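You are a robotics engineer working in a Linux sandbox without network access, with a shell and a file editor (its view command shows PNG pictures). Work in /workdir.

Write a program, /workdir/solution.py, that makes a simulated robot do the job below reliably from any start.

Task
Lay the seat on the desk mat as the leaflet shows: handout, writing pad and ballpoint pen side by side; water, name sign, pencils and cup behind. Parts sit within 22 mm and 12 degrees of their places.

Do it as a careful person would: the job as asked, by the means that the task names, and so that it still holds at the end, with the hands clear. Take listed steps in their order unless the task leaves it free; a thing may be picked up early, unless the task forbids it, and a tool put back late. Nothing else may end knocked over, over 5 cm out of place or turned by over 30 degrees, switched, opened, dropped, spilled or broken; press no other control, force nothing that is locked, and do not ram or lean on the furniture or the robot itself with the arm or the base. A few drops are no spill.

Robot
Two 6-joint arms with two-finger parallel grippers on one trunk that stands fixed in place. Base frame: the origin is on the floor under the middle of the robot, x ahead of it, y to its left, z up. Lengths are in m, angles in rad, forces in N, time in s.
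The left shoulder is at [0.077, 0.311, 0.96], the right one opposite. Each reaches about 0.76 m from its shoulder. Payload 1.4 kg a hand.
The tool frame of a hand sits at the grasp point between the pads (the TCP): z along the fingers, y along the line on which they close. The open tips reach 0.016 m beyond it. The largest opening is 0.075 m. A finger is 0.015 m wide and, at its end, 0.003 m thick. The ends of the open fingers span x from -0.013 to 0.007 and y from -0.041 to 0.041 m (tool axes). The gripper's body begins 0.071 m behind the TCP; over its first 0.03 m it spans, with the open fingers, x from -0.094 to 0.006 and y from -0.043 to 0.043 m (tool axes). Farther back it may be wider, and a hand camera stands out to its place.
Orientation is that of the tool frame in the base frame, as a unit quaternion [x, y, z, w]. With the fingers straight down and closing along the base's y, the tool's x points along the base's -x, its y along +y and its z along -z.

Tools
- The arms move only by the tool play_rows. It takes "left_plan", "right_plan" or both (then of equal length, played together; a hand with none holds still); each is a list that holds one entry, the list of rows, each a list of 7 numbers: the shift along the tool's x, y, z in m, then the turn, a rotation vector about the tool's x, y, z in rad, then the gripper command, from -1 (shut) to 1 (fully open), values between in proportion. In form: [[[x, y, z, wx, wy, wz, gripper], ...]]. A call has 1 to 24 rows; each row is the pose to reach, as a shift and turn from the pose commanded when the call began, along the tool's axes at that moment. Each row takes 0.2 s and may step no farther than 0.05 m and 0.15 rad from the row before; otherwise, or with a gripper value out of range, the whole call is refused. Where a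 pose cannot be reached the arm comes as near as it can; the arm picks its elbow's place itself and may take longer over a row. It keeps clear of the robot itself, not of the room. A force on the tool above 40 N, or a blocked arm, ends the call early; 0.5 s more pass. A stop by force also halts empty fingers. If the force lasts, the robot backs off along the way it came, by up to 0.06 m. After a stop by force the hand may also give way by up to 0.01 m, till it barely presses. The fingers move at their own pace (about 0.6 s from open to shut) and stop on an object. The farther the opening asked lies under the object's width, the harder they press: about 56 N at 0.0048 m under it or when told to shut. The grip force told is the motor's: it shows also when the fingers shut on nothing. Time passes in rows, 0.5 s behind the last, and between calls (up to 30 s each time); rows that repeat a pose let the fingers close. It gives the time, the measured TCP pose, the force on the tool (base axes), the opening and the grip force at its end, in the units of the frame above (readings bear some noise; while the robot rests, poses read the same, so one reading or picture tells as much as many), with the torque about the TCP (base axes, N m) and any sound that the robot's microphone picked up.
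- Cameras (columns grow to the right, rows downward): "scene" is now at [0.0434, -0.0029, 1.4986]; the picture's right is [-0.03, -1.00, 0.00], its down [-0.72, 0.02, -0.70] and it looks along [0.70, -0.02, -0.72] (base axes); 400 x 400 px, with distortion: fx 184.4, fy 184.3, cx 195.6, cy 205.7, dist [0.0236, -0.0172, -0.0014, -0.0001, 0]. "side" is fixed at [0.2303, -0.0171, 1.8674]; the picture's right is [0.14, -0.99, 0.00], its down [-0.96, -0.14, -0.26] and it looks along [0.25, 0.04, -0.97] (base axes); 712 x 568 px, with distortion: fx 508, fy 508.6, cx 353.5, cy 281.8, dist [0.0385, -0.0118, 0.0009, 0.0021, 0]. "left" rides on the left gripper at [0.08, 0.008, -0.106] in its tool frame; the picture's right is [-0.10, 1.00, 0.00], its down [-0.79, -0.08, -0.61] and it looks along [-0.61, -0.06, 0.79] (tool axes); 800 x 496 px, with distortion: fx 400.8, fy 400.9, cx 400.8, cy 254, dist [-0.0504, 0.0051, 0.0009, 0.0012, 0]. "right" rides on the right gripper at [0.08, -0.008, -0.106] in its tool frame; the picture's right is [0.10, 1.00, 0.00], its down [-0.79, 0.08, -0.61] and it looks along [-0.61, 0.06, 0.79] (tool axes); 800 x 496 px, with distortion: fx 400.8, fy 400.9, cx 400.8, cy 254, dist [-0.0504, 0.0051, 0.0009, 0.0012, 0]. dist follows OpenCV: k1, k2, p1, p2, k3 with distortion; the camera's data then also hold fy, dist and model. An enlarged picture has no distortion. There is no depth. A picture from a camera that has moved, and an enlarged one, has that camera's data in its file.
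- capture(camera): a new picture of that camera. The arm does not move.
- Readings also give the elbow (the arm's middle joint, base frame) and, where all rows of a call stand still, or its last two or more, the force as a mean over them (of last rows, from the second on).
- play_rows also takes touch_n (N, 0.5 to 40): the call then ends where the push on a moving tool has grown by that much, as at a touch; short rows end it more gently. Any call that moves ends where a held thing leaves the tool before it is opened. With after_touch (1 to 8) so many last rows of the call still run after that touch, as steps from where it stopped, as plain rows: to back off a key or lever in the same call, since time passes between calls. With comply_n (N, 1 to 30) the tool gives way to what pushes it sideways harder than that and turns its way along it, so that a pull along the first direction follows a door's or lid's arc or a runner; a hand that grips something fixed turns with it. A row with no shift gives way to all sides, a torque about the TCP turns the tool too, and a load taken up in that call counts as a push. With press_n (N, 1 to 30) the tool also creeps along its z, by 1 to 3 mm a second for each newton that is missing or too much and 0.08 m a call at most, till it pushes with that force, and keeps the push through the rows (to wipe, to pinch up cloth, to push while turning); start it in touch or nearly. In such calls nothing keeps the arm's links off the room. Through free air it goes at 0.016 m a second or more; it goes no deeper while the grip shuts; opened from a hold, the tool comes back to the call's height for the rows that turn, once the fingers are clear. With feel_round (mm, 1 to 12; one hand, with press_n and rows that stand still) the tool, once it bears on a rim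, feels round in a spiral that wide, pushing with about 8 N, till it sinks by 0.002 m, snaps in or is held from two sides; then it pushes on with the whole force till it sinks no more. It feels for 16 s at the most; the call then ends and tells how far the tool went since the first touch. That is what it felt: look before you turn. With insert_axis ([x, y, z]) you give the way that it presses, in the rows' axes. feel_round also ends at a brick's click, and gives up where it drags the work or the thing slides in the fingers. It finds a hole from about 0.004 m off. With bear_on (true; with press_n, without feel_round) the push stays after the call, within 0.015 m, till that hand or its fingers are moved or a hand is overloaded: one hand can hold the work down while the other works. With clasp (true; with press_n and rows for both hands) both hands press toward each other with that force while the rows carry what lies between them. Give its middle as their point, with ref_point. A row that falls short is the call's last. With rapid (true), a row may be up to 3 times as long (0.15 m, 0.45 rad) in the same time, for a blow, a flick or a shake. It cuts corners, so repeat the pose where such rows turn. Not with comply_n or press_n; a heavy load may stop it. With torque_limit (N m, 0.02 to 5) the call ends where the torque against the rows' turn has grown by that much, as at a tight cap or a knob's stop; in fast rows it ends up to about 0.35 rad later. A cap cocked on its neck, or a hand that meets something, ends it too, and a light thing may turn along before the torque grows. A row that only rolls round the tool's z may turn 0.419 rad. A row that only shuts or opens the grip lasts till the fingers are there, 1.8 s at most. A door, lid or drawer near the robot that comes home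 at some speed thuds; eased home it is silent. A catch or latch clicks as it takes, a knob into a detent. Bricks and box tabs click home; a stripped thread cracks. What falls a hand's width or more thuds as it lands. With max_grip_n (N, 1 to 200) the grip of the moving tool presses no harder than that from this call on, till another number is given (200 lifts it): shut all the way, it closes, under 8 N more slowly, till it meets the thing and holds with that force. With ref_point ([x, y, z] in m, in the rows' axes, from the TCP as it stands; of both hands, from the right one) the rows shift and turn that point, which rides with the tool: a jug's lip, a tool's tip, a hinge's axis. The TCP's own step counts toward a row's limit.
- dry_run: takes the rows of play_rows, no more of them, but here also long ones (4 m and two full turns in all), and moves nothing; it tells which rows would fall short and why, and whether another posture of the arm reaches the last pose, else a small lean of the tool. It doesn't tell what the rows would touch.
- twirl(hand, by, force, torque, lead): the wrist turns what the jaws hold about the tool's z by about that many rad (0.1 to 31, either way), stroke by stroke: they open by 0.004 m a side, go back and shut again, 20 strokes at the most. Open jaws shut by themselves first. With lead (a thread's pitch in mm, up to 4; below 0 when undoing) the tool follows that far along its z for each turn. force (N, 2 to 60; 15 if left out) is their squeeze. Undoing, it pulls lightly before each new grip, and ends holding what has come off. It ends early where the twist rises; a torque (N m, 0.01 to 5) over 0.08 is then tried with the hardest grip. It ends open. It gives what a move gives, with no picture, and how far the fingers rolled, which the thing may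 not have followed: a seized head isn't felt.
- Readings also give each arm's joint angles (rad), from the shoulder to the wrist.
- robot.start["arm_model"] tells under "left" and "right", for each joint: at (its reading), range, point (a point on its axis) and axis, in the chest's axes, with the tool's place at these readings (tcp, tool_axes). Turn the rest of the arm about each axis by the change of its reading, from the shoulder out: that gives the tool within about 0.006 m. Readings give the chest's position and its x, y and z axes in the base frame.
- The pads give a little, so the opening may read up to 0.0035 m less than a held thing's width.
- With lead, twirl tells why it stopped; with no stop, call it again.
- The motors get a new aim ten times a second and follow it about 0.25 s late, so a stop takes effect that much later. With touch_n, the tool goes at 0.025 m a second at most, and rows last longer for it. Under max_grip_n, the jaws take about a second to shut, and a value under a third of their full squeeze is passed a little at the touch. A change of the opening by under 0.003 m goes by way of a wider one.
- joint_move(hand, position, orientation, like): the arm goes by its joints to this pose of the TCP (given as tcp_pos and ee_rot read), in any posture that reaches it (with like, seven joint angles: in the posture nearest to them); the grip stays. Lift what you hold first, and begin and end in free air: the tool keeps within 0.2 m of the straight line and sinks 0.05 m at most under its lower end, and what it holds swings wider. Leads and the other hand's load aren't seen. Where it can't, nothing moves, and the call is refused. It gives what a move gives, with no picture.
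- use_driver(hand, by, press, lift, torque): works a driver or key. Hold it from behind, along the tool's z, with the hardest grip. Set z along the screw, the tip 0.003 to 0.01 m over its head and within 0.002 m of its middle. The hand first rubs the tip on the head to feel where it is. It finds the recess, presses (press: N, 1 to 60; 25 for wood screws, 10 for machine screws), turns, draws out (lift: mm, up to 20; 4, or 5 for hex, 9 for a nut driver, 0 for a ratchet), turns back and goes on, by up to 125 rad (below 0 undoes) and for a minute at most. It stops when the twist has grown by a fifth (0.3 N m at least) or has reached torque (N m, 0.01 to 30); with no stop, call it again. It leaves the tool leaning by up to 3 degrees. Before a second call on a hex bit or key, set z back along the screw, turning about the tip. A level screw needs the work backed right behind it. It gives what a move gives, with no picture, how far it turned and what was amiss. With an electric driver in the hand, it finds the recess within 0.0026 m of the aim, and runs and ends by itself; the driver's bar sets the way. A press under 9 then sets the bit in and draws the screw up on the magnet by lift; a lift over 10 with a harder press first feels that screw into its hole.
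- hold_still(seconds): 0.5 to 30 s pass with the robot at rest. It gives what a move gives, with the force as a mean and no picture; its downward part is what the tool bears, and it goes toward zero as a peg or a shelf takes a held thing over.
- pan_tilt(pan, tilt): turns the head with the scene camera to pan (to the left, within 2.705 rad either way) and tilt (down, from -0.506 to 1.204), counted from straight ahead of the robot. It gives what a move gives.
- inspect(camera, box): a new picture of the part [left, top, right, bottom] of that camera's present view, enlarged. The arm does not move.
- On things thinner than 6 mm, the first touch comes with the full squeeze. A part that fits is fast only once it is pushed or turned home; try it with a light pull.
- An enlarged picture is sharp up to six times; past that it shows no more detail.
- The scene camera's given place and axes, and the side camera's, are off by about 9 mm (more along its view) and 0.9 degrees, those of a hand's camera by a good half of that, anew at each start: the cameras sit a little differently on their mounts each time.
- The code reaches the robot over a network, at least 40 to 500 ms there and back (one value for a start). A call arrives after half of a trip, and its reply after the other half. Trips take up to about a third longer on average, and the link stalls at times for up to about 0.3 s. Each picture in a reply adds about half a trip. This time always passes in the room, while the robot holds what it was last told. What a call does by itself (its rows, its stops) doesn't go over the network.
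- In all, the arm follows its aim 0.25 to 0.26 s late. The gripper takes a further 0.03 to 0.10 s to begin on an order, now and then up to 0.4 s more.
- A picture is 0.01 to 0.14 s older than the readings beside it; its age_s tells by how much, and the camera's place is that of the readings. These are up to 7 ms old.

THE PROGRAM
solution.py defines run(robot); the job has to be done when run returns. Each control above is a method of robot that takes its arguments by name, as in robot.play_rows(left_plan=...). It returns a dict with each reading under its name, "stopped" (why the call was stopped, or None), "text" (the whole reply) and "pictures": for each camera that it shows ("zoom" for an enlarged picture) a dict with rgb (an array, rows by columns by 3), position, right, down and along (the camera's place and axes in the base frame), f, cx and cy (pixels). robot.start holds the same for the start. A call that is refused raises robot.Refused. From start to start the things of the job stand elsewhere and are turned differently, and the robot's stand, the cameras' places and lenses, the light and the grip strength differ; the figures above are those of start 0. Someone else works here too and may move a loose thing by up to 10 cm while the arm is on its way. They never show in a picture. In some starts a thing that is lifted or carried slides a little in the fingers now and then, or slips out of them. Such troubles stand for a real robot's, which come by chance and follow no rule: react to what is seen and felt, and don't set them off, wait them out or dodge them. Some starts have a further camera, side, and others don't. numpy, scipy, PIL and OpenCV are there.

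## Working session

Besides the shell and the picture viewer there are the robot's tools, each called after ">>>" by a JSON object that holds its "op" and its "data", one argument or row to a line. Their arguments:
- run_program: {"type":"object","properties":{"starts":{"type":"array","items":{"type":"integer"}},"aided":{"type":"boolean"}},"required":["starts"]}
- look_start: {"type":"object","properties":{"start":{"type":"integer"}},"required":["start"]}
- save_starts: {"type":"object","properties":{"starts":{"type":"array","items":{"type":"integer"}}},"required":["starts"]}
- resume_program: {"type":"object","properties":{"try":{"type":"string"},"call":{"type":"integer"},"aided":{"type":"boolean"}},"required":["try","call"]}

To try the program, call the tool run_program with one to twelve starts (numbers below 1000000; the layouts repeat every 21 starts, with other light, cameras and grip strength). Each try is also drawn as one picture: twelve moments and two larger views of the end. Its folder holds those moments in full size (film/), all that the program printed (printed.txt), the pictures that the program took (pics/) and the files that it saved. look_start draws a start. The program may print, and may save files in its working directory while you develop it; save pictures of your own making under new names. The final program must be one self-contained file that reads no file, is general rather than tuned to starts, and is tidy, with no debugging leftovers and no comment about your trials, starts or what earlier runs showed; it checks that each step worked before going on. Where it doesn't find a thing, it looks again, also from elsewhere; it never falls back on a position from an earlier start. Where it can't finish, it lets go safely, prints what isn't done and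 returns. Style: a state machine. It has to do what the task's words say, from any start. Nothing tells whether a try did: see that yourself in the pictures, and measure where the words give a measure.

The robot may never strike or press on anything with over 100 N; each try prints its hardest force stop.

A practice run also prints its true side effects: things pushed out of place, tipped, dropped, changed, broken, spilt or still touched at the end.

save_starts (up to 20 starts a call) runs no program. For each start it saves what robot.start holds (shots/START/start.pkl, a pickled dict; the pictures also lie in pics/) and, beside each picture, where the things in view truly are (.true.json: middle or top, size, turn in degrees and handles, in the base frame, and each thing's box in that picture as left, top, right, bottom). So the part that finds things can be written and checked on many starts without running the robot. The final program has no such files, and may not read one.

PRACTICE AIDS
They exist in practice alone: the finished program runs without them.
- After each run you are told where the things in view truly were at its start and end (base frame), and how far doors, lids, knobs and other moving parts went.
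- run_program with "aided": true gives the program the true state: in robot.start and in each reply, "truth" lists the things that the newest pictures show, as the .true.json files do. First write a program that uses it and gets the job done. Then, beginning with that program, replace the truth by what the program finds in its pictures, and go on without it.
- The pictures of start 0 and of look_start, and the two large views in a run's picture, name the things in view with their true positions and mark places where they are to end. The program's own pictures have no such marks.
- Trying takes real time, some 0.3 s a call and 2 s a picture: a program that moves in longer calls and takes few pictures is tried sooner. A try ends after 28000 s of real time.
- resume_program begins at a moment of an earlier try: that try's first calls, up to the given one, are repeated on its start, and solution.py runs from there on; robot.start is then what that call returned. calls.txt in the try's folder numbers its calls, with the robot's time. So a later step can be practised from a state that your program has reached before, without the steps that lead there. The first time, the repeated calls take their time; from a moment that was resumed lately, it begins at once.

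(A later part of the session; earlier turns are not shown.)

```bash
cd /workdir && cat src/70_planner.py
```

```text
# ---------------------------------------------------------------- planning

TABLE = box((-215, 700), (-1200, 440), (-60, 0))
# The arms keep out of the room behind the mat, where the leaflet leans, and beyond the table's end.
KEEP_OUT = [Solid(np.array([(x, y, z) for y in (-130, 340) for x, z in ((208, 0), (290, 300), (600, 0), (600, 300))]) * MM),
            box((330, 700), (-1200, -130), (0, 130)), box((20, 600), (490, 900), (-300, 230))]
ROBOT_BODY = [box((-200, 145), (-400, 400), (700, 895)), box((-60, 70), (-55, 55), (895, 1600))]
FINGER_COUNT = 2 * len(FINGER_BALLS)
LAY_ANGLE, SHED_ANGLE = 25 * DEG, 42 * DEG
MOVE_COST, BLOCKER_COST = 4.0, 7.0
FLOOR_TOP = 10.5 * MM
SQUARELY, WELL, ROUGHLY = (10 * MM, 5 * DEG), (19 * MM, 9.5 * DEG), (42 * MM, 29 * DEG)


class Kind(Enum):
    HERE = auto()
    PLACE = auto()
    ASIDE = auto()
    AIR = auto()


@dataclass(eq=False)
class Stop:
    """A pose at which a thing may be taken or let go."""
    kind: Kind
    pose: np.ndarray
    cost: float = 0.0
    berth: Berth = None
    giver: Arm = None       # the arm that brings the thing, where the other one takes it over

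    @property
    def lift(self):
        return 0.02 + (self.berth.depth if self.berth else 0.01)


@dataclass(eq=False)
class Move:
    """One arm takes a thing from start to end; hold is the tool's pose in the thing's frame."""
    thing: Thing
    arm: Arm
    grips: Grips
    hold: np.ndarray
    start: Stop
    end: Stop
    blockers: list
    keep_clear: tuple = ()

    @property
    def release(self):
        return min(self.grips.width[1] + 7 * MM, WIDEST)

    def is_gripped(self):
        return self.grips.width[0] < self.arm.gap < self.grips.width[1] and self.arm.squeeze > 1.1

    def over_mouth(self, height):
        """The tool's pose when the thing's lower end is this high over the mouth of the berth that it is to go into."""
        return self.end.pose @ pose((self.end.berth.depth + height) * UP) @ self.hold

    def room_needed(self):
        tools = [hovering(stop.pose @ self.hold, distance) for stop in (self.start, self.end) for distance in (0, 0.05)]
        return (self.thing.solids(self.end.pose) + self.thing.solids(self.thing.final_pose)
                + [solid.at(tool) for tool in tools for solid in hand_solids(WIDEST)])


@dataclass(eq=False)
class Push:
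    """One arm shifts a thing with its fingertips; start and end are poses of the tool."""
    thing: Thing
    arm: Arm
    opening: float
    start: np.ndarray
    end: np.ndarray


def leaning(T, pivot, angle):
    """The pose turned about its own x, through a pivot in its own frame."""
    return T @ pose(pivot) @ turn("x", angle) @ pose(-np.asarray(pivot))


def hovering(tools, distance=0.05):
    return pose(distance * unit(0.6 * UP - tools[..., :3, 2])) @ tools


def tipped_up(sheet_pose, angle):
    """A flat sheet's pose once its right edge is lifted."""
    return leaning(sheet_pose, (0, HANDOUT.corners[:, 1].max(), 0), -angle)


def shedding(sheet_pose, tools):
    """The poses in which the open hand lowers a tipped-up sheet's edge on one finger and draws that finger out."""
    flat = tipped_up(sheet_pose, -LAY_ANGLE)
    steep = turn("x", LAY_ANGLE - SHED_ANGLE) @ inv(flat) @ tools
    tip = carry(steep, FINGER_BALLS[:2, :3] * [1, -1, 1] - [0, WIDEST / 2, 0])
    shift = np.stack([np.zeros(tip.shape[:-2]), HANDOUT.corners[:, 1].min() - tip[..., 1].max(-1),
                      6 * MM - tip[..., 2].min(-1)], -1)
    return [flat @ pose(shift + [0, under, 0]) @ steep for under in (10 * MM, -14 * MM)]


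def reach_cost(q):
    room = joint_room(q)
    return np.where(room > 0.03, 20 * np.maximum(0.33 - room, 0) ** 2 + 0.1 * norm(q[..., 4:] - REST[4:]), np.inf)


def closeness_cost(gap, wanted=0.014):
    return np.where(gap > 0.5 * MM, 2.5 * np.maximum(1 - gap / wanted, 0) ** 2, np.inf)


class Planner:
    """Chooses grips, stops and routes that the arms can reach without touching anything."""

    def __init__(self, world, arms, stand):
        self.world, self.arms, self.stand = world, arms, stand
        self.room = [TABLE, *MAT.solids, *KEEP_OUT, *(solid.at(stand) for solid in ROBOT_BODY)]
        self.random = np.random.default_rng(0)

    def obstacles(self, arm, *without):
        return self.room + self.world.solids(*without) + [s for a in self.arms if a is not arm for s in a.solids()]

    def pose_costs(self, arm, tools, opening, solids):
        """What it costs to have the tool at each pose; fingers may come as near to the floor as they like."""
        q = arm.solve_roughly(tools)
        cost = reach_cost(q)
        live = np.isfinite(cost)
        centres, radii = arm.balls(q[live], hand_balls(opening))
        is_finger = np.zeros(len(radii))
        is_finger[-FINGER_COUNT - len(PALM_BALLS):-len(PALM_BALLS)] = 1
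        floors = [solid for solid in solids if solid.high[2] < FLOOR_TOP]
        if live.any():
            gap = np.minimum(clearance(centres, radii, [solid for solid in solids if solid not in floors]),
                             clearance(centres, radii - 0.02 * is_finger, floors))
            cost[live] += closeness_cost(np.where(clearance(centres, radii, floors) > -0.8 * MM, gap, 0))
        return cost

    # ---- where a thing may go

    def berth_stops(self, kind, thing, berths):
        """The plate may lean in its slot, which lets the hand reach farther."""
        leans = (0, -3, 3, -6, 6) if thing.shape is PLATE else (0,)
        return [Stop(kind, leaning(berth.pose, berth.depth * UP, lean * DEG), (lean / 3) ** 2, berth)
                for berth in self.world.vacant(berths, thing) for lean in leans]

    def places(self, thing):
        if thing.seats:
            return self.berth_stops(Kind.PLACE, thing, thing.seats)
        if thing.shape is FOOT:
            return self.foot_places(thing)
        offsets = grid([0, -5, -9, -13], [0, -5, 5], [0] if thing.is_round or thing.is_sheet else [0, -4, 4])
        poses = [pose(thing.place[:3, 3]) @ at(x, y, 0, yaw) @ pose(rotation=thing.place[:3, :3]) for x, y, yaw in offsets]
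        return [Stop(Kind.PLACE, tipped_up(T, LAY_ANGLE) if thing.is_sheet else T, norm(offset / [7, 7, 3]) ** 2)
                for T, offset in zip(poses, offsets)]

    def foot_places(self, foot):
        """Where the plate can be put in. That may ask for a foot set short and turned, to be pushed square afterwards.

        A foot that is let down on its near edge can be set farther than a level one.
        """
        plate = next(part for part in self.world.parts if part.seats and part.seats[0].host is foot)
        offsets = [(x, yaw) for x in (0, -4, -8, -12, -16, -24, -32) for yaw in range(-16, 17, 2) if abs(yaw) <= 3 - x / 2]
        offsets += itertools.product((-6, -16), (-24, -19, -14, 14, 19, 24))
        stops = [Stop(Kind.PLACE, at(x, 0, 0) @ foot.place @ turn("z", yaw * DEG),
                      (x / 9) ** 2 + (yaw / 5) ** 2 if x > -20 and abs(yaw) < 11 else 15 + abs(yaw) / 8) for x, yaw in offsets]
        margin = 7 if foot.set_down else 4
        if plate.berth in plate.stock:
            seat = leaning(plate.seats[0].local, plate.seats[0].depth * UP, -4 * DEG)
            way = [Stop(Kind.HERE, plate.pose), *self.meeting_points(plate),
                   *(Stop(Kind.PLACE, at(margin, 0, 0) @ stop.pose @ seat) for stop in stops)]
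            search = WaySearch(self, plate, way, list(itertools.product(self.arms, plate.grips)), [])
            for index in range(1, len(way) - len(stops)):
                search.check(index)
            arrival = np.min([layer[0] for layer in search.layers()], 0)[-len(stops):]
            stops = [replace(stop, cost=stop.cost + min(cost, 60)) for stop, cost in zip(stops, arrival)]
        return [replace(stop, pose=leaning(stop.pose, (0, FOOT.corners[:, 1].max(), 0), -lean * DEG), cost=stop.cost + lean / 12)
                for stop in stops for lean in (0, 7, 13, 18)]

    def meeting_points(self, thing):
        """Where the plate, which cannot be set down on its way, may pass from one hand to the other."""
        points = grid([0.36, 0.43], [-0.04, 0.04], [0], [70, 90, 110]) if thing.shape is PLATE else []
        poses = [pose(carry(self.stand, point[:3]) * [1, 1, 0] + 0.15 * UP) @ turn("z", point[3] * DEG) for point in points]
        return [Stop(Kind.AIR, T, 2.0 * (T[0, 3] < TABLE.low[0] + 0.08), giver=arm) for T in poses for arm in self.arms]

    def free_spots(self, thing, earlier, keep_clear):
        """Level spots on which the thing is out of the way, if it can be also of the parts to be laid before it."""
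        if thing.is_sheet or thing.shape is PLATE:
            return []
        board = self.world.supports[0]
        points = [grid(np.arange(-0.135, 0.14, 0.027), np.arange(-0.18, 0.19, 0.03), [0]), self.world.bare_spots]
        if board.pose is not None:
            points.append(carry(board.pose, grid(np.arange(-0.12, 0.13, 0.02), [-0.03, -0.015, 0, 0.02], [0])))
        poses = []
        for attitude in thing.attitudes[:1 if thing.pose[2, 2] > 0.5 else None]:
            yaws = np.zeros(1) if attitude is UPRIGHT and thing.is_round else ANY_TURN[:len(thing.yaws)]
            poses.append((pose(np.vstack(points))[:, None] @ turn("z", yaws) @ thing.standing(attitude)).reshape(-1, 4, 4))
        poses = np.vstack(poses)
        poses = poses[self.random.permutation(len(poses))[:4000]]
        cloud = carry(poses, thing.shape.cloud)
        heights = self.world.heights(cloud + 7 * MM * unit(cloud - cloud.mean(1, keepdims=True)))
        gap = clearance(cloud, 0, [solid for solid in self.world.solids(thing) if solid.high[2] > FLOOR_TOP], 0.06)
        cost = closeness_cost(gap - 0.014, 0.046) + 0.3 * self.random.random(len(poses))
        cost += 12 * cloud[..., 2].max(1) * (heights[:, 0] > 0) + (heights[:, 0] > 6 * MM) + 20 * (thing.shape is PENCIL)
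        for part in earlier:
            cost += 5 * np.clip(1.3 - clearance(cloud, 0, part.solids(part.final_pose), 0.04) / 0.03, 0, 1)
        usable = (np.ptp(heights, axis=1) < MM) & (clearance(cloud, 0, keep_clear) > 0.02) & np.isfinite(cost)
        usable &= (norm((poses[:, :2, 3] - thing.final_pose[:2, 3])) > 0.045) & (cloud[..., 0].min(1) > TABLE.low[0] + 0.045)
        order = np.argsort(np.where(usable, cost, np.inf))[:usable.sum()]
        order = np.r_[order[:150], order[150::len(order) // 400 + 1]]
        return [Stop(Kind.ASIDE, raised(poses[k], heights[k, 0]), cost[k]) for k in order]

    # ---- what to do next

    def plan(self, thing, loose, earlier=(), keep_clear=(), hands=None, in_hand=False):
        """The first move on the best way to the thing's place, or None. With keep_clear, that move sets it aside."""
        stops = [Stop(Kind.HERE, thing.pose, berth=thing.berth)] + ([] if keep_clear and thing.seats else self.places(thing))
        hands = hands or list(itertools.product(self.arms, thing.grips))
        if not keep_clear:
            cost, move = WaySearch(self, thing, stops, hands, loose, in_hand).best()
            if move and cost - BLOCKER_COST * len(move.blockers) - min(stop.cost for stop in stops[1:]) < 2.4 * MOVE_COST:
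                return move
        stops += self.meeting_points(thing) + self.free_spots(thing, earlier, keep_clear)
        if thing.seats and thing.berth not in thing.stock:
            stops += self.berth_stops(Kind.ASIDE, thing, thing.stock)
        move = WaySearch(self, thing, stops, hands, loose, in_hand, bool(keep_clear)).best()[1]
        return move and replace(move, keep_clear=keep_clear)

    def ease(self, thing, loose):
        """The cost of the best grip on the thing where it is, once the loose things are out of the way."""
        search = WaySearch(self, thing, [Stop(Kind.HERE, thing.pose)], list(itertools.product(self.arms, thing.grips)), loose)
        search.check(0)
        return np.min(search.table[0] - BLOCKER_COST * search.checked[0][1].sum(1))

    def shut_in(self, move, loose):
        """The loose things that a hand can take now, but hardly once the move is made."""
        thing = move.thing
        if move.end.kind is Kind.ASIDE or thing.is_sheet:
            return []
        others = [other for other in loose if other is not thing]
        near = [other for other in others if norm(other.middle - thing.final_pose[:3, 3]) < 0.25]
        before = [self.ease(other, others) for other in near]
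        thing.pose = thing.final_pose
        after = [self.ease(other, others) for other in near]
        thing.pose = move.start.pose
        return [other for other, now, then in zip(near, before, after) if then > max(now + 1.5, 2.5)]

    def under_sheets(self, loose):
        """The loose things that stand where the sheets go."""
        places = [solid for part in self.world.parts if part.is_sheet for solid in part.solids(part.place)]
        return [other for other in loose if clearance(carry(other.pose, other.shape.edge), 4 * MM, places) < 0]

    def next_step(self, to_do):
        """The next Move or Push toward laying the first of the parts. It may be one that gets another out of the way."""
        thing, keep_clear, parts = to_do[0], [], self.world.parts
        loose = [part for part in to_do if part.pose is not None and not part.berth and not part.is_sheet]
        if thing.shape is FOOT and self.world.riders(thing):
            push = thing.is_within(*ROUGHLY) and self.squaring_push(thing)
            if push or thing.is_within(*WELL):
                return push
        while True:
            blockers = self.under_sheets(loose) if thing.is_sheet else self.world.riders(thing)
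            room = thing.solids() + thing.solids(thing.final_pose)
            if not blockers:
                if thing.is_sheet and not thing.berth:
                    return self.sliding_push(thing)
                move = self.plan(thing, loose, [part for part in parts[:parts.index(thing)] if part in to_do], keep_clear)
                if not move:
                    return self.way_round(thing, loose)
                blockers, room = move.blockers or self.shut_in(move, loose), move.room_needed()
                if not blockers:
                    return move
            loose = [part for part in loose if part is not thing]
            thing, keep_clear = blockers[0], keep_clear + room

    def way_round(self, thing, loose):
        """What may help a thing for which there is no move: turning it to hand, or setting the plate's foot anew."""
        if np.isinf(self.ease(thing, loose)):
            return self.turning_push(thing)
        if thing.shape is PLATE and thing.berth in thing.stock:
            return self.next_step([thing.seats[0].host, thing, *loose])
        return None

    def best_push(self, thing, opening, choices):
        """The cheapest of the pushes (start, end, cost) that an arm can make, or None."""
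        starts, ends, costs = map(np.array, zip(*choices))
        table = []
        for arm in self.arms:
            before, after = self.obstacles(arm), self.obstacles(arm, thing, *self.world.riders(thing))
< truncated lines 285-304 >
... the near end of a long thing that lies too far and too crosswise for any grip."""
        if thing.shape not in (FOOT, BLOCK, PEN, PENCIL) or thing.berth:
            return None
        size = np.ptp(thing.shape.corners, axis=0)
        corners = carry(thing.pose, thing.shape.corners)
        choices = []
        for half_turn, skew in itertools.product(HALF_TURNS, np.r_[-60:-15:5, 20:65:5] * DEG):
            side, frame = np.sign(skew), turn("z", yaw_of(thing.pose, size.argmax()) + half_turn + skew)
            corner = corners[np.argmax(side * corners @ frame[:3, 1])] * [1, 1, 0]
            chord = carry(frame @ turn("z", -skew / 2), (0, -side * (0.012 + 0.6 * size.max() * abs(skew)), 0))
            floor = self.world.heights(corner + np.outer([-0.3, 0, 0.5, 1], chord)).max()
            for lean, tilt in itertools.product((0, 8, 16), range(20, 61, 4)):
                start = (pose(corner + floor * UP) @ frame @ at(0, 10 * side, 0)
                         @ leaning(np.eye(4), size.min() * UP, side * lean * DEG) @ grip(2, 1.5 + size.min() / MM / 6, 0, tilt))
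                choices.append((start, pose(chord) @ start, 4 * abs(abs(skew) - 35 * DEG) + lean / 16))
        return self.best_push(thing, 0.0, choices)

    def sliding_push(self, sheet):
        """Shut fingers on its edge slide a sheet that lies flat, and so cannot be taken, toward its place."""
        count, step, half = 1500, 5 * MM, sheet.shape.corners.max(0) * [1, 1, 0]
        sides = turn("z", self.random.integers(4, size=count) * np.pi / 2)
        inward, along = sides[:, :3, 0], sides[:, :3, 1]
        contacts = half * (along * self.random.uniform(-0.8, 0.8, (count, 1)) - inward)
        ways = (sheet.pose @ sides @ turn("z", self.random.uniform(-0.6, 0.6, count)))[:, :3, 0]
        T, holds, poses, misses = np.tile(sheet.pose, (count, 1, 1)), True, [], []
        for _ in range(24):
            levers, normals = (np.einsum("nij,nj->ni", T[:, :3, :3], vectors) for vectors in (contacts, inward))
            spins = np.cross(levers, ways) / (0.29 * half @ half + norm(levers)[:, None] ** 2)
            drifts = ways - np.cross(spins, levers)
            holds &= np.sum(unit(drifts) * normals, 1) > np.cos(0.4)
            T = pose(step * drifts) @ T @ turn("z", step * spins[:, 2])
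            poses.append(T)
            misses.append(np.where(holds, norm(carry(T, sheet.shape.corners) - carry(sheet.place, sheet.shape.corners)).mean(1), np.inf))
        others = [solid for solid in self.world.solids(sheet) + KEEP_OUT if clearance(carry(sheet.pose, sheet.shape.edge), 0, [solid]) > 0]
        choices = []
        for k in np.argsort(np.min(misses, 0))[np.r_[:30, 30:400:10]]:
            steps, contact = np.argmin(np.array(misses)[:, k]), carry(sheet.pose, contacts[k]) * [1, 1, 0]
            path = contact + np.outer(np.linspace(-12 * MM, (steps + 0.5) * step, 8), ways[k])
            floors = self.world.heights(path, sheet)
            low = max(floors.max(), self.world.heights(sheet.middle[None], sheet)[0]) / MM + 2 * (floors.max() > floors[0])
            if clearance(carry(poses[steps][k], sheet.shape.edge), 0, others) > 0:
                for heading, tilt in itertools.product(range(-90, 91, 30), (0, 20, 40)):
                    tool = grip(0, low, heading, tilt)
                    choices.append((pose(path[0]) @ tool, pose(path[-1]) @ tool,
                                    misses[steps][k] / 0.008 + np.ptp(floors) / 0.002 + tilt / 40))
        return self.best_push(sheet, 0.0, choices) if choices else None

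    # ---- how an arm gets there

    def route(self, arm, goal, in_hand, solids, laden):
        """Joint angles to pass through, the last being the goal. A laden hand keeps over the table."""
        def gaps(q):
            return clearance(*arm.balls(q, in_hand), solids)

        def free(q):
            from_ends = norm((q[:, None] - ends) * JOINT_LEVERS)
            return gaps(q) >= np.minimum(margin, (end_gaps - 2 * MM + 0.08 * from_ends).min(1))

        ends = np.array([arm.q, goal])
        end_gaps = gaps(ends)
        above = arm.solve_roughly(raised(arm.tool_at(ends), np.array([[0.03], [0.07], [0.12], [0.18]]))).reshape(-1, 6)
        for margin, count in ((0.022, 60), (0.012, 160)):
            shares = np.clip(self.random.uniform(-0.3, 1.3, (count, 1)), 0, 1)
            noise = self.random.normal([0, -0.4, 0.1, 0, 0, 0], 0.3, (count, 6)) * self.random.uniform(0.2, 1.6, (count, 1))
            nodes = np.clip(np.vstack([above, REST, arm.q + shares * (goal - arm.q) + noise]), JOINT_LOW + 0.05, JOINT_HIGH - 0.05)
            nodes = np.vstack([ends, nodes[free(nodes) & (arm.tool_at(nodes)[:, 0, 3] > (TABLE.low[0] + 0.06 if laden else -1))]])
            lengths = norm((nodes[:, None] - nodes) * JOINT_LEVERS) + 0.03
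            checked = np.zeros(lengths.shape, bool)
            for _ in range(500):
                before, way = dijkstra(lengths, indices=0, return_predecessors=True)[1], [1]
                if before[1] < 0:
                    break
                while way[0]:
                    way.insert(0, before[way[0]])
                for a, b in zip(way, way[1:]):
                    if not checked[a, b] and not free(np.linspace(nodes[a], nodes[b], int(lengths[a, b] / 0.008))).all():
                        lengths[a, b] = lengths[b, a] = np.inf
                        break
                    checked[a, b] = True
                else:
                    return nodes[way[1:]]
        raise Setback(f"no clear way for the {arm.name} arm")

    def viewpoints(self, arm, target, distances, lowest, off_centre):
        """Joint angles in free air from which the hand's camera looks at the target, and the camera's places."""
        count = 4000
        tools = (pose(target) @ turn("z", self.random.uniform(-2.2, 2.2, count))
                 @ turn("y", np.pi - self.random.uniform(0.1, 1.15, count))
                 @ pose(-np.outer(self.random.uniform(*distances, count), UP)) @ turn("z", self.random.uniform(-0.8, 0.8, count))
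                 @ turn("y", np.arccos(arm.mount[2, 2]) - off_centre) @ pose(-arm.mount[:3, 3]))
        q = arm.solve_roughly(tools)
        q = q[(joint_room(q) > 0.12) & (q[:, 1] > -0.6)]
        centres, radii = arm.balls(q, hand_balls(WIDEST))
        q = q[(clearance(centres, radii, self.obstacles(arm), 0.05) > 0.04) & ((centres[..., 2] - radii).min(1) > lowest)]
        return q, carry(arm.tool_at(q), arm.mount[:3, 3])

    def watching_posts(self, arm, thing, berth):
        """Two postures, as far round from each other as can be, from which the arm sees the thing go into the berth."""
        mouth = carry(berth.pose, berth.depth * UP)
        q, eyes = self.viewpoints(arm, mouth, (0.2, 0.45), 0.03, 19 * DEG)
        points = mouth + grid([-0.008, 0.008], [-0.008, 0, 0.008], [0.002, 0.04])
        solids = [solid.at(np.eye(4), 3 * MM) for solid in self.obstacles(arm, thing, berth.host)]
        hidden = np.mean([np.any([solid.hides(eyes, point) for solid in solids], 0) for point in points], 0)
        sight = eyes - mouth
        bearing = np.arctan2(sight[:, 1], -sight[:, 0])
        cost = 5 * hidden + norm(sight) + 2 * np.abs(unit(sight)[:, 2] - 0.6)
        return [q[np.argmin(cost + side * bearing)] for side in (-1, 1) if len(q)]


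class WaySearch:
    """The cheapest chain of up to three moves from the first stop to a place.

    Each stop is at first judged by reach alone; it is checked for collisions once a best chain passes through it.
    """

    def __init__(self, planner, thing, stops, hands, loose, in_hand=False, aside=False):
        self.planner, self.thing, self.stops, self.hands, self.in_hand, self.aside = planner, thing, stops, hands, in_hand, aside
        self.loose = [other for other in loose if other is not thing]
        self.spins = turn("z", np.array(thing.spins))[:, None]
        self.columns = [(arm, grips, k) for arm, grips in hands for k in range(len(grips.costs))]
        self.is_place = np.array([stop.kind is Kind.PLACE for stop in stops])
        gives = np.array([[stop.giver is arm for arm, _, _ in self.columns] for stop in stops])
        in_air = np.array([[stop.kind is Kind.AIR] for stop in stops])
        self.cannot_take, self.cannot_bring = np.where([gives, in_air & ~gives], np.inf, 0)
        self.checked = {}
        poses = np.array([stop.pose for stop in stops])
        self.table = np.hstack([self.reach(arm, grips, poses) for arm, grips in hands])
        if in_hand:
            self.table[0], self.checked[0] = 0, (np.zeros(1, int), np.zeros((1, len(self.loose)), bool))

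    def level_jaws(self, poses, holds):
        """Round things are taken with the jaws about level."""
        slant = np.abs(np.tensordot(poses[..., 2, :3], holds[..., :3, 1], (-1, -1)))
        return slant < (0.22 if self.thing.is_round else 2)

    def reach(self, arm, grips, poses):
        holds = self.spins @ grips.tools
        cost = np.full((len(poses), *holds.shape[:2]), np.inf)
        stop, spin, k = np.nonzero(self.level_jaws(poses, holds))
        cost[stop, spin, k] = reach_cost(arm.solve_roughly(poses[stop] @ holds[spin, k]))
        return cost.min(1)

    def stations(self, stop, grips, tools):
        """The poses and openings through which the hand goes at a stop."""
        lifted = raised(tools, stop.lift), grips.width[1]
        if stop.kind is Kind.PLACE and self.thing.is_sheet:
            return [lifted] + [(T, WIDEST) for T in (tools, *shedding(stop.pose, tools))]
        opening = min(grips.width[1] + 7 * MM, WIDEST) if stop.kind is Kind.PLACE else grips.opening
        return [lifted] + [(hovering(tools, distance), opening) for distance in (0, 0.02, 0.05)]

    def judge(self, stop, arm, grips):
        """The cost of each spin and grip at the stop, and the loose things that would have to go first."""
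        planner, holds = self.planner, self.spins @ grips.tools
        tools = stop.pose @ holds
        live = self.level_jaws(stop.pose, holds) & np.isfinite(reach_cost(arm.solve_roughly(tools)))
        live &= clearance(carry(holds, PALM_BALLS[:, :3]), PALM_BALLS[:, 3], self.thing.shape.solids) > 0
        costs, blocked = np.full(live.shape, np.inf), np.zeros((*live.shape, len(self.loose)), bool)
        if not live.any():
            return costs, blocked
        fixed = planner.obstacles(arm, self.thing, *self.loose)
        cost, gaps = 0, np.full((live.sum(), len(self.loose)), 0.03)
        for station, opening in self.stations(stop, grips, tools[live]):
            cost = np.maximum(cost, planner.pose_costs(arm, station, opening, fixed))
            centres, radii = arm.balls(arm.solve_roughly(station), hand_balls(opening))
            for gap, other in zip(gaps.T, self.loose):
                np.minimum(gap, clearance(centres, radii, other.solids()), out=gap)
            if stop.kind is Kind.AIR:
                own_side = (arm.side * carry(inv(stop.pose), centres)[..., 0] - radii).min(1)
                cost = np.where(own_side > 2 * MM, cost, np.inf)
        if stop.kind is Kind.PLACE:
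            flat = tipped_up(stop.pose, -LAY_ANGLE) if self.thing.is_sheet else stop.pose
            outline = carry(flat, np.vstack([self.thing.shape.edge, self.thing.shape.spot]))
            for other in planner.world.parts:
                if other in self.loose:
                    gap = gaps[:, self.loose.index(other)]
                    np.minimum(gap, clearance(outline, 4 * MM, other.solids()), out=gap)
                elif other is not self.thing and not stop.berth:
                    cost = cost + closeness_cost(clearance(outline, MM, other.solids()), 0.008)
        if stop.berth and stop.kind is not Kind.HERE:
            eyes = carry(raised(tools[live], stop.berth.depth), arm.mount[:3, 3])
            for solid in planner.world.solids(self.thing, stop.berth.host):
                cost = cost + 2 * solid.at(np.eye(4), 6 * MM).hides(eyes, carry(stop.pose, (stop.berth.depth + 0.01) * UP))
        blocked[live] = gaps < 2 * MM
        costs[live] = cost + np.where(gaps < 2 * MM, BLOCKER_COST, closeness_cost(gaps)).sum(1)
        return costs, blocked

    def check(self, index):
        costs, blocked = (np.concatenate(parts, 1) for parts in zip(*(self.judge(self.stops[index], *hand) for hand in self.hands)))
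        spins, columns = costs.argmin(0), np.arange(costs.shape[1])
        self.table[index], self.checked[index] = costs[spins, columns], (spins, blocked[spins, columns])

    def layers(self):
        """For one, two and three moves: the cost of getting to each stop, the last grip, and where it was taken."""
        grip_costs = np.concatenate([grips.costs for _, grips in self.hands]) + MOVE_COST
        stop_costs = np.array([stop.cost for stop in self.stops])
        so_far, layers = np.where(np.arange(len(self.stops)) == 0, 0, np.inf), []
        for moves in range(1 if self.in_hand else 2 if self.thing.shape is PLATE else 3):
            taking = so_far[:, None] + self.table + self.cannot_take
            leaving = taking.min(0) + grip_costs + self.table + self.cannot_bring
            arrival = np.where(self.is_place & self.aside & (moves == 0), np.inf, leaving.min(1) + stop_costs)
            arrival[0] = np.inf
            layers.append((arrival, leaving.argmin(1), taking.argmin(0)))
            so_far = np.where(self.is_place, np.inf, arrival)
        return layers

    def best(self):
        """The cost of the best chain and its first move."""
        ends = {Kind.PLACE: 0, Kind.ASIDE: 100 if self.aside or self.in_hand else np.inf, Kind.AIR: 120 if self.in_hand else np.inf}
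        unfinished = np.array([ends.get(stop.kind, np.inf) for stop in self.stops])
        while True:
            layers = self.layers()
            totals = np.array([layer[0] + unfinished for layer in layers])
            if not np.isfinite(totals.min()):
                return np.inf, None
            last, index = np.unravel_index(totals.argmin(), totals.shape)
            way = [index]
            for _, columns, starts in layers[last::-1]:
                column = columns[way[0]]
                way.insert(0, starts[column])
            unchecked = [index for index in way if index not in self.checked]
            if not unchecked:
                return totals.min(), self.first_move(way[1], column)
            for index in unchecked:
                self.check(index)

    def first_move(self, index, column):
        arm, grips, k = self.columns[column]
        (taken, in_way), (left, on_spot) = ((self.spins[self.checked[i][0][column], 0], self.checked[i][1][column])
                                            for i in (0, index))
        end = replace(self.stops[index], pose=self.stops[index].pose @ left @ inv(taken))
        return Move(self.thing, arm, grips, taken @ grips.tools[k], self.stops[0], end,
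                    list(itertools.compress(self.loose, in_way | on_spot)))
```

```bash
cd /workdir && cat src/30_vision.py
```

```text
# ---------------------------------------------------------------- fitting shapes to pictures

TABLE_GREY = 150.0
BLACK_LEVEL = 12.0


def colour_match(pixels, colours):
    """How well (0 to 1) pixels of a View lie within the ranges of these colour numbers."""
    red, green, blue = np.moveaxis(pixels, -1, 0)
    ranges = COLOUR_RANGES[colours]
    miss = 0
    for k, (value, soft) in enumerate((((red + green + blue) / 3, 0.25), (red - green, 0.06), (blue - green, 0.06))):
        miss = np.maximum(miss, np.maximum(ranges[..., k, 0] - value, value - ranges[..., k, 1]) / soft)
    return np.nan_to_num(np.clip(1 - miss, 0, 1))


class View:
    """A picture with its camera's pose in the world; pixels are logarithms of the colour over the table's."""

    def __init__(self, picture, camera, table_colour=TABLE_GREY, blockers=()):
        balanced = picture["rgb"] * np.float32(TABLE_GREY / table_colour)
        self.image = np.log((balanced + BLACK_LEVEL) / (TABLE_GREY + BLACK_LEVEL)).astype(np.float32)
        self.camera, self.blockers = camera, list(blockers)
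        self.focal = np.array([picture["f"], picture.get("fy", picture["f"])])
        self.centre = np.array([picture["cx"], picture["cy"]]) - 0.5
        self.dist = np.array(picture.get("dist", np.zeros(5)), float)
        self.size = np.array(self.image.shape[1::-1])

    @property
    def eye(self):
        return self.camera[:3, 3]

    def project(self, points):
        local = (points - self.eye) @ self.camera[:3, :3]
        depth = np.maximum(local[..., 2], 1e-3)
        x, y = local[..., 0] / depth, local[..., 1] / depth
        if self.dist.any():
            k1, k2, p1, p2, k3 = self.dist
            x, y = np.clip(x, -4, 4), np.clip(y, -4, 4)
            r = np.minimum(x * x + y * y, 2.5)
            scale = 1 + r * (k1 + r * (k2 + r * k3))
            x, y = (x * scale + 2 * p1 * x * y + p2 * (r + 2 * x * x),
                    y * scale + 2 * p2 * x * y + p1 * (r + 2 * y * y))
        return np.stack([x, y], -1) * self.focal + self.centre

    def sample(self, pixels):
        """Colours at pixels (..., 2); NaN outside the picture."""
        flat = pixels.reshape(-1, 2).astype(np.float32)
        rows = np.pad(flat, ((0, 1024 - len(flat) % 1024), (0, 0))).reshape(-1, 1024, 2)
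        values = cv2.remap(self.image, rows, None, cv2.INTER_LINEAR, borderValue=(np.nan,) * 3)
        return values.reshape(-1, 3)[:len(flat)].reshape(pixels.shape[:-1] + (3,))

    def without(self, solids):
        """The view with these solids painted out."""
        covered = np.zeros(self.image.shape[:2], np.uint8)
        for solid in solids:
            corners = np.clip(self.project(solid.corners), -5000, 5000).astype(np.int32)
            cv2.fillConvexPoly(covered, cv2.convexHull(corners), 1)
        view = copy.copy(self)
        view.image = np.where(covered[..., None], np.float32(np.nan), self.image)
        return view

    def sees(self, points, solids=()):
        pixels = self.project(points)
        seen = np.all((pixels > 3) & (pixels < self.size - 4), axis=1)
        for solid in itertools.chain(self.blockers, solids):
            seen[seen] = ~solid.hides(points[seen], self.eye)
        return seen


class Outline:
    """The edge points of a shape that a view shows, and the picture's edges across them."""

    def __init__(self, shape, T, view, others):
        to_eye = carry(inv(T), view.eye) - shape.edge
        front_a, front_b = (np.sum(to_eye * face, 1) > 0 for face in (shape.face_a, shape.face_b))
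        chosen = np.flatnonzero((front_a != front_b) | (front_a & shape.sharp))
        for skin in shape.skins:
            chosen = chosen[~skin.hides(shape.edge[chosen], carry(inv(T), view.eye))]
        self.possible = len(chosen)
        chosen = chosen[view.sees(carry(T, shape.edge[chosen]), others)]
        self.view, self.local, self.contrast = view, shape.edge[chosen], shape.contrast
        self.rim = (front_a != front_b)[chosen]
        self.colour = np.where(self.rim, shape.edge_colour[chosen], 0)
        self.points = carry(T, self.local)
        self.pixels = view.project(self.points)
        self.scale = view.focal[0] / np.maximum((self.points - view.eye) @ view.camera[:3, 2], 0.02)
        self.along = unit(view.project(carry(T, self.local + 1e-4 * shape.tangent[chosen])) - self.pixels)
        outward = view.project(carry(T, self.local + 1e-4 * (shape.face_a + shape.face_b)[chosen])) - self.pixels
        normal = self.along[:, ::-1] * [1, -1]
        self.normal = normal * np.where(np.sum(normal * outward, 1) < 0, -1, 1)[:, None]

    def strength(self, reach):
        """Edge strength at the offsets -reach..reach (pixels), less where the colour inside is wrong."""
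        steps = np.arange(-reach - 3, reach + 4)
        lines = self.pixels[:, None] + self.normal[:, None] * steps[:, None]
        profile = sum(self.view.sample(lines + side * self.along[:, None]) for side in (-1.5, 0, 1.5)) / 3
        change = np.nan_to_num(norm(profile[:, 4:-2] - profile[:, 2:-4]))
        match = colour_match(profile, self.colour[:, None])
        inside = np.maximum(match[:, :-6], match[:, 1:-5])
        lasting = np.nan_to_num(norm(profile[:, 6:] - profile[:, :-6]))
        return np.minimum(change, 0.2 * change + lasting), 0.3 + inside * (0.7 - 0.3 * match[:, 6:])

    def slopes(self, frame):
        """Pixels that each point moves across its edge for a twist of the shape in this frame."""
        moved = carry(frame @ from_twist(1e-5 * np.eye(6)) @ inv(frame), self.points)
        return np.sum((self.view.project(moved) - self.pixels) * self.normal, -1).T / 1e-5

    def nearest_edges(self, width):
        """Offset (pixels) and contrast of the likeliest edge near each point."""
        width = np.maximum(width * self.scale, 1.5)
        reach = int(min(2 * width.max(), 30)) + 1
        change, fitting = self.strength(reach)
        before, peak, after = change[:, :-2], change[:, 1:-1], change[:, 2:]
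        steps = np.arange(1 - reach, reach)
        merit = ((peak >= before) & (peak > after)) * peak / (peak + 2 * self.contrast) * fitting[:, 1:-1]
        best = np.argmax(merit * np.exp(-0.5 * (steps / width[:, None]) ** 2), 1)
        at = np.arange(len(best)), best
        fine = 0.5 * (before[at] - after[at]) / np.minimum(before[at] - 2 * peak[at] + after[at], -1e-6)
        return steps[best] + np.clip(fine, -0.5, 0.5), np.where(merit[at] > 0, peak[at] * fitting[:, 1:-1][at], 0)


@dataclass
class Fit:
    pose: np.ndarray
    edges: float = 0.0      # share of the visible outline that lies on an edge of the picture
    colour: float = 0.0     # share of the visible surface that has the right colour
    seen: float = 0.0       # share of the edges that nothing hides
    information: np.ndarray = None

    @property
    def quality(self):
        return self.edges * np.sqrt(self.colour) * min(1.0, self.seen / 0.25)


def best_twist(outlines, frame, search):
    """The twist, on a grid within +-search, that lays the outlines on the most edges."""
    counts = np.where(search > 0, {1: 81, 2: 41, 3: 21}.get(np.count_nonzero(search), 11), 1)
    twists = grid(*[np.linspace(-half, half, count) for half, count in zip(search, counts)])
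    score = 0
    for outline in outlines:
        slopes = outline.slopes(frame)
        travel = np.abs(slopes) * search
        reach = int(min(travel.sum(1).max(), 150)) + 2
        change, fitting = outline.strength(reach)
        merit = change ** 2 / (change ** 2 + outline.contrast ** 2) * fitting * np.where(outline.rim, 1, 0.5)[:, None]
        blur = 2 * int(np.median(travel.max(1)) / counts.max() + 0.5) + 1
        merit = uniform_filter1d(maximum_filter1d(merit, blur, axis=1), blur + 2, axis=1)
        merit[:, [0, -1]] = 0
        some = np.arange(0, len(merit), len(merit) // 300 + 1)
        offsets = np.clip(np.rint(twists @ slopes[some].T).astype(int) + reach, 0, 2 * reach)
        score = score + merit[some, offsets].mean(1)
    return twists[np.argmax(score - 0.01 * norm(twists / np.maximum(search, 1e-9)) ** 2)]


def surface_match(shape, T, views, others):
    """How well the visible surface has its colours; each colour counts alike unless little of it shows."""
    shown, matched = np.zeros((2, len(COLOURS)))
    for view in views:
        facing = np.sum(unit(carry(inv(T), view.eye) - shape.spot) * shape.spot_normal, 1) - 0.2
        chosen = np.flatnonzero((facing > 0) & (shape.spot_colour > 0))
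        chosen = chosen[view.sees(carry(T, shape.spot[chosen]), [skin.at(T) for skin in shape.skins] + others)]
        colours = shape.spot_colour[chosen]
        match = colour_match(view.sample(view.project(carry(T, shape.spot[chosen]))), colours)
        np.add.at(shown, colours, facing[chosen])
        np.add.at(matched, colours, facing[chosen] * match)
    return float((np.sum(matched / (shown + 5)) + 0.05) / (np.sum(shown / (shown + 5)) + 0.1))


def fit_shape(shape, T, views, others, frame, search, sigma):
    """Fit a shape near pose T to the views' edges.

    search and sigma are twists in the given frame: how far to look, and how far the pose may give afterwards.
    """
    search, sigma = np.asarray(search, float), np.asarray(sigma, float)
    given = np.zeros(6)
    for width in ([None] if search.any() else []) + [2 * MM, 1.2 * MM, 0.7 * MM, 0.5 * MM]:
        outlines = [Outline(shape, T, view, others) for view in views]
        seen = max(len(outline.points) / max(outline.possible, 1) for outline in outlines)
        outlines = [outline for outline in outlines if outline.rim.sum() >= 8]
        if not outlines:
            return Fit(T)
        if width is None:
            step = best_twist(outlines, frame, search)
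        else:
            slopes = np.vstack([outline.slopes(frame) for outline in outlines])
            offset, contrast = np.hstack([outline.nearest_edges(width) for outline in outlines])
            scale = np.hstack([outline.scale for outline in outlines])
            step = np.zeros(6)
            for _ in range(5):
                miss = (offset - slopes @ step) / np.maximum(0.6 * width * scale, 0.6)
                weight = contrast ** 2 / (contrast ** 2 + 0.6 * shape.contrast ** 2) / (1 + miss ** 2) ** 2
                information = slopes.T * weight @ slopes
                step = np.linalg.solve(information + np.diag(sigma ** -2.0),
                                       slopes.T @ (weight * offset) - given / sigma ** 2)
            given += step
        T = frame @ from_twist(step) @ inv(frame) @ T
        frame = frame @ from_twist(step)
    on_edge = (np.abs(offset - slopes @ step) < np.maximum(MM * scale, 1.6)) * np.clip(2 * contrast / shape.contrast, 0, 1)
    edges = on_edge[np.hstack([outline.rim for outline in outlines])].mean()
    return Fit(T, float(edges), surface_match(shape, T, views, others), seen, information)


def likely_poses(shape, attitude, yaws, view, lookalikes, area, count=6):
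    """The poses on the table, in this attitude, at which the picture has the shape's colours and other ones round it."""
    key = carry(attitude, shape.spot[shape.spot_colour == shape.key].mean(0))
    view = view.without(lookalikes)
    step = 12 * MM if shape.radius > 0.1 else 4 * MM
    seeds = grid(*[np.arange(low, high, step) for low, high in zip(*area[:, :2])], [key[2]])
    if len(seeds) * len(yaws) > 50000:
        seeds = seeds[colour_match(view.sample(view.project(seeds)), shape.key) > 0.7]
    seeds = seeds[view.sees(seeds)]
    if not len(seeds):
        return []
    seeds = seeds[::len(seeds) * len(yaws) // 50000 + 1]
    groups = [np.flatnonzero(shape.spot_colour == colour) for colour in set(shape.spot_colour) - {0}]
    groups = [group[::len(group) // 50 + 1] for group in groups]
    corners = carry(attitude, shape.corners)
    outward = unit(ring(1, 0, 24))
    sides = ConvexHull(corners[:, :2] - key[:2]).equations
    reach = ((7 * MM - sides[:, 2]) / np.maximum(outward[:, :2] @ sides[:, :2].T, 1e-9)).min(1)
    probes = [(carry(attitude, shape.spot[group]) - key, shape.spot_normal[group] @ attitude[:3, :3].T,
               shape.spot_colour[group], 1 / len(groups)) for group in groups]
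    probes.append((outward * reach[:, None] - key[2] * UP, unit(outward * corners[:, 2].max() + 0.012 * UP),
                   shape.key, -0.4))
    scores, to_eye = np.zeros((len(yaws), len(seeds))), unit(view.eye - seeds)
    for score, R in zip(scores, turn("z", yaws)):
        for points, normals, colours, weight in probes:
            facing = to_eye @ carry(R, normals).T > 0.2
            match = colour_match(view.sample(view.project(seeds[:, None] + carry(R, points))), colours)
            score += weight * np.sum(match * facing, 1) / np.maximum(facing.sum(1), 1)
    poses = []
    while len(poses) < count and scores.max() > 0.25:
        yaw, seed = np.unravel_index(scores.argmax(), scores.shape)
        poses.append(pose(seeds[seed]) @ turn("z", yaws[yaw]) @ pose(-key) @ attitude)
        scores[np.ix_(np.cos(yaws - yaws[yaw]) > 0.9, norm(seeds - seeds[seed]) < 0.014 + 0.1 * shape.radius)] = 0
    return poses


def mat_border(offset):
    """Points all round the mat, this far outside its edge."""
    half = MAT.skins[0].high
    t = np.linspace(-0.95, 0.95, 24)
    sides = [np.c_[np.full(24, s * (half[0] + offset)), t * half[1]] for s in (-1, 1)]
    sides += [np.c_[t * half[0], np.full(24, s * (half[1] + offset))] for s in (-1, 1)]
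    return np.c_[np.vstack(sides), np.full(96, half[2])]


def likeliest_mat(view, poses, offset):
    """The one of the poses at which the picture is dark inside the mat's edge and light outside."""
    inside, outside = (view.sample(view.project(carry(poses, mat_border(side * offset)))).mean(-1) for side in (-1, 1))
    return poses[np.argmax(np.nan_to_num(np.clip(outside - inside, -0.2, 0.6)).sum(1))]


def locate_camera(view, others, slack):
    """Correct the view's camera pose, which may be turned by up to slack, on the mat's edges."""
    plain = copy.copy(view)     # without the mat's thin light seam, which would pass for its edge
    opened = cv2.morphologyEx(np.nan_to_num(view.image, nan=9), cv2.MORPH_OPEN, np.ones((5, 5), np.uint8))
    plain.image = opened + 0 * view.image
    guess = np.eye(4)
    if slack > 2 * DEG:
        angles = np.arange(-slack, slack, 1.1 * DEG)
        twists = grid([0], [0], [0], angles, angles, angles)
        guess = likeliest_mat(view, view.camera @ from_twist(twists) @ inv(view.camera), 14 * MM)
    for search in ([0, 0, 0.012, 0.02, 0.02, 0.02], np.zeros(6)):
        fit = fit_shape(MAT, guess, [plain], others, view.camera, search, [0.008] * 3 + [0.02] * 3)
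        guess = fit.pose
    view.camera = inv(fit.pose) @ view.camera
    return fit


def table_colour(picture, camera):
    """The table's red, green and blue round the mat."""
    view = View(picture, camera)
    samples = view.sample(view.project(mat_border(15 * MM)))
    samples = samples[np.isfinite(samples[:, 0])]
    samples = samples[samples.mean(1) >= np.percentile(samples.mean(1), 30)]
    return np.exp(np.median(samples, 0)) * (TABLE_GREY + BLACK_LEVEL) - BLACK_LEVEL


def stated_camera(picture):
    axes = np.stack([picture["right"], picture["down"], picture["along"]], 1)
    return pose(picture["position"], Rotation.from_matrix(axes).as_matrix())


def stitch(tiles):
    """One picture from enlarged pictures of the same camera."""
    focal = tiles[0]["f"]
    boxes = np.array([(np.array([0, 0, *tile["rgb"].shape[1::-1]]) - [tile["cx"], tile["cy"]] * 2) * focal / tile["f"]
                      for tile in tiles])
    corner = boxes[:, :2].min(0)
    width, height = np.ceil(boxes[:, 2:].max(0) - corner).astype(int)
    whole = np.full((height, width, 3), np.nan, np.float32)
    for tile, place in zip(tiles, boxes):
        scale = focal / tile["f"]
        warp = np.c_[scale * np.eye(2), place[:2] - corner + (scale - 1) / 2]
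        part = cv2.warpAffine(tile["rgb"].astype(np.float32), warp, (width, height), borderValue=(np.nan,) * 3)
        np.copyto(whole, part, where=np.isfinite(part))
    return {"rgb": whole, "f": focal, "cx": -corner[0], "cy": -corner[1]}
```

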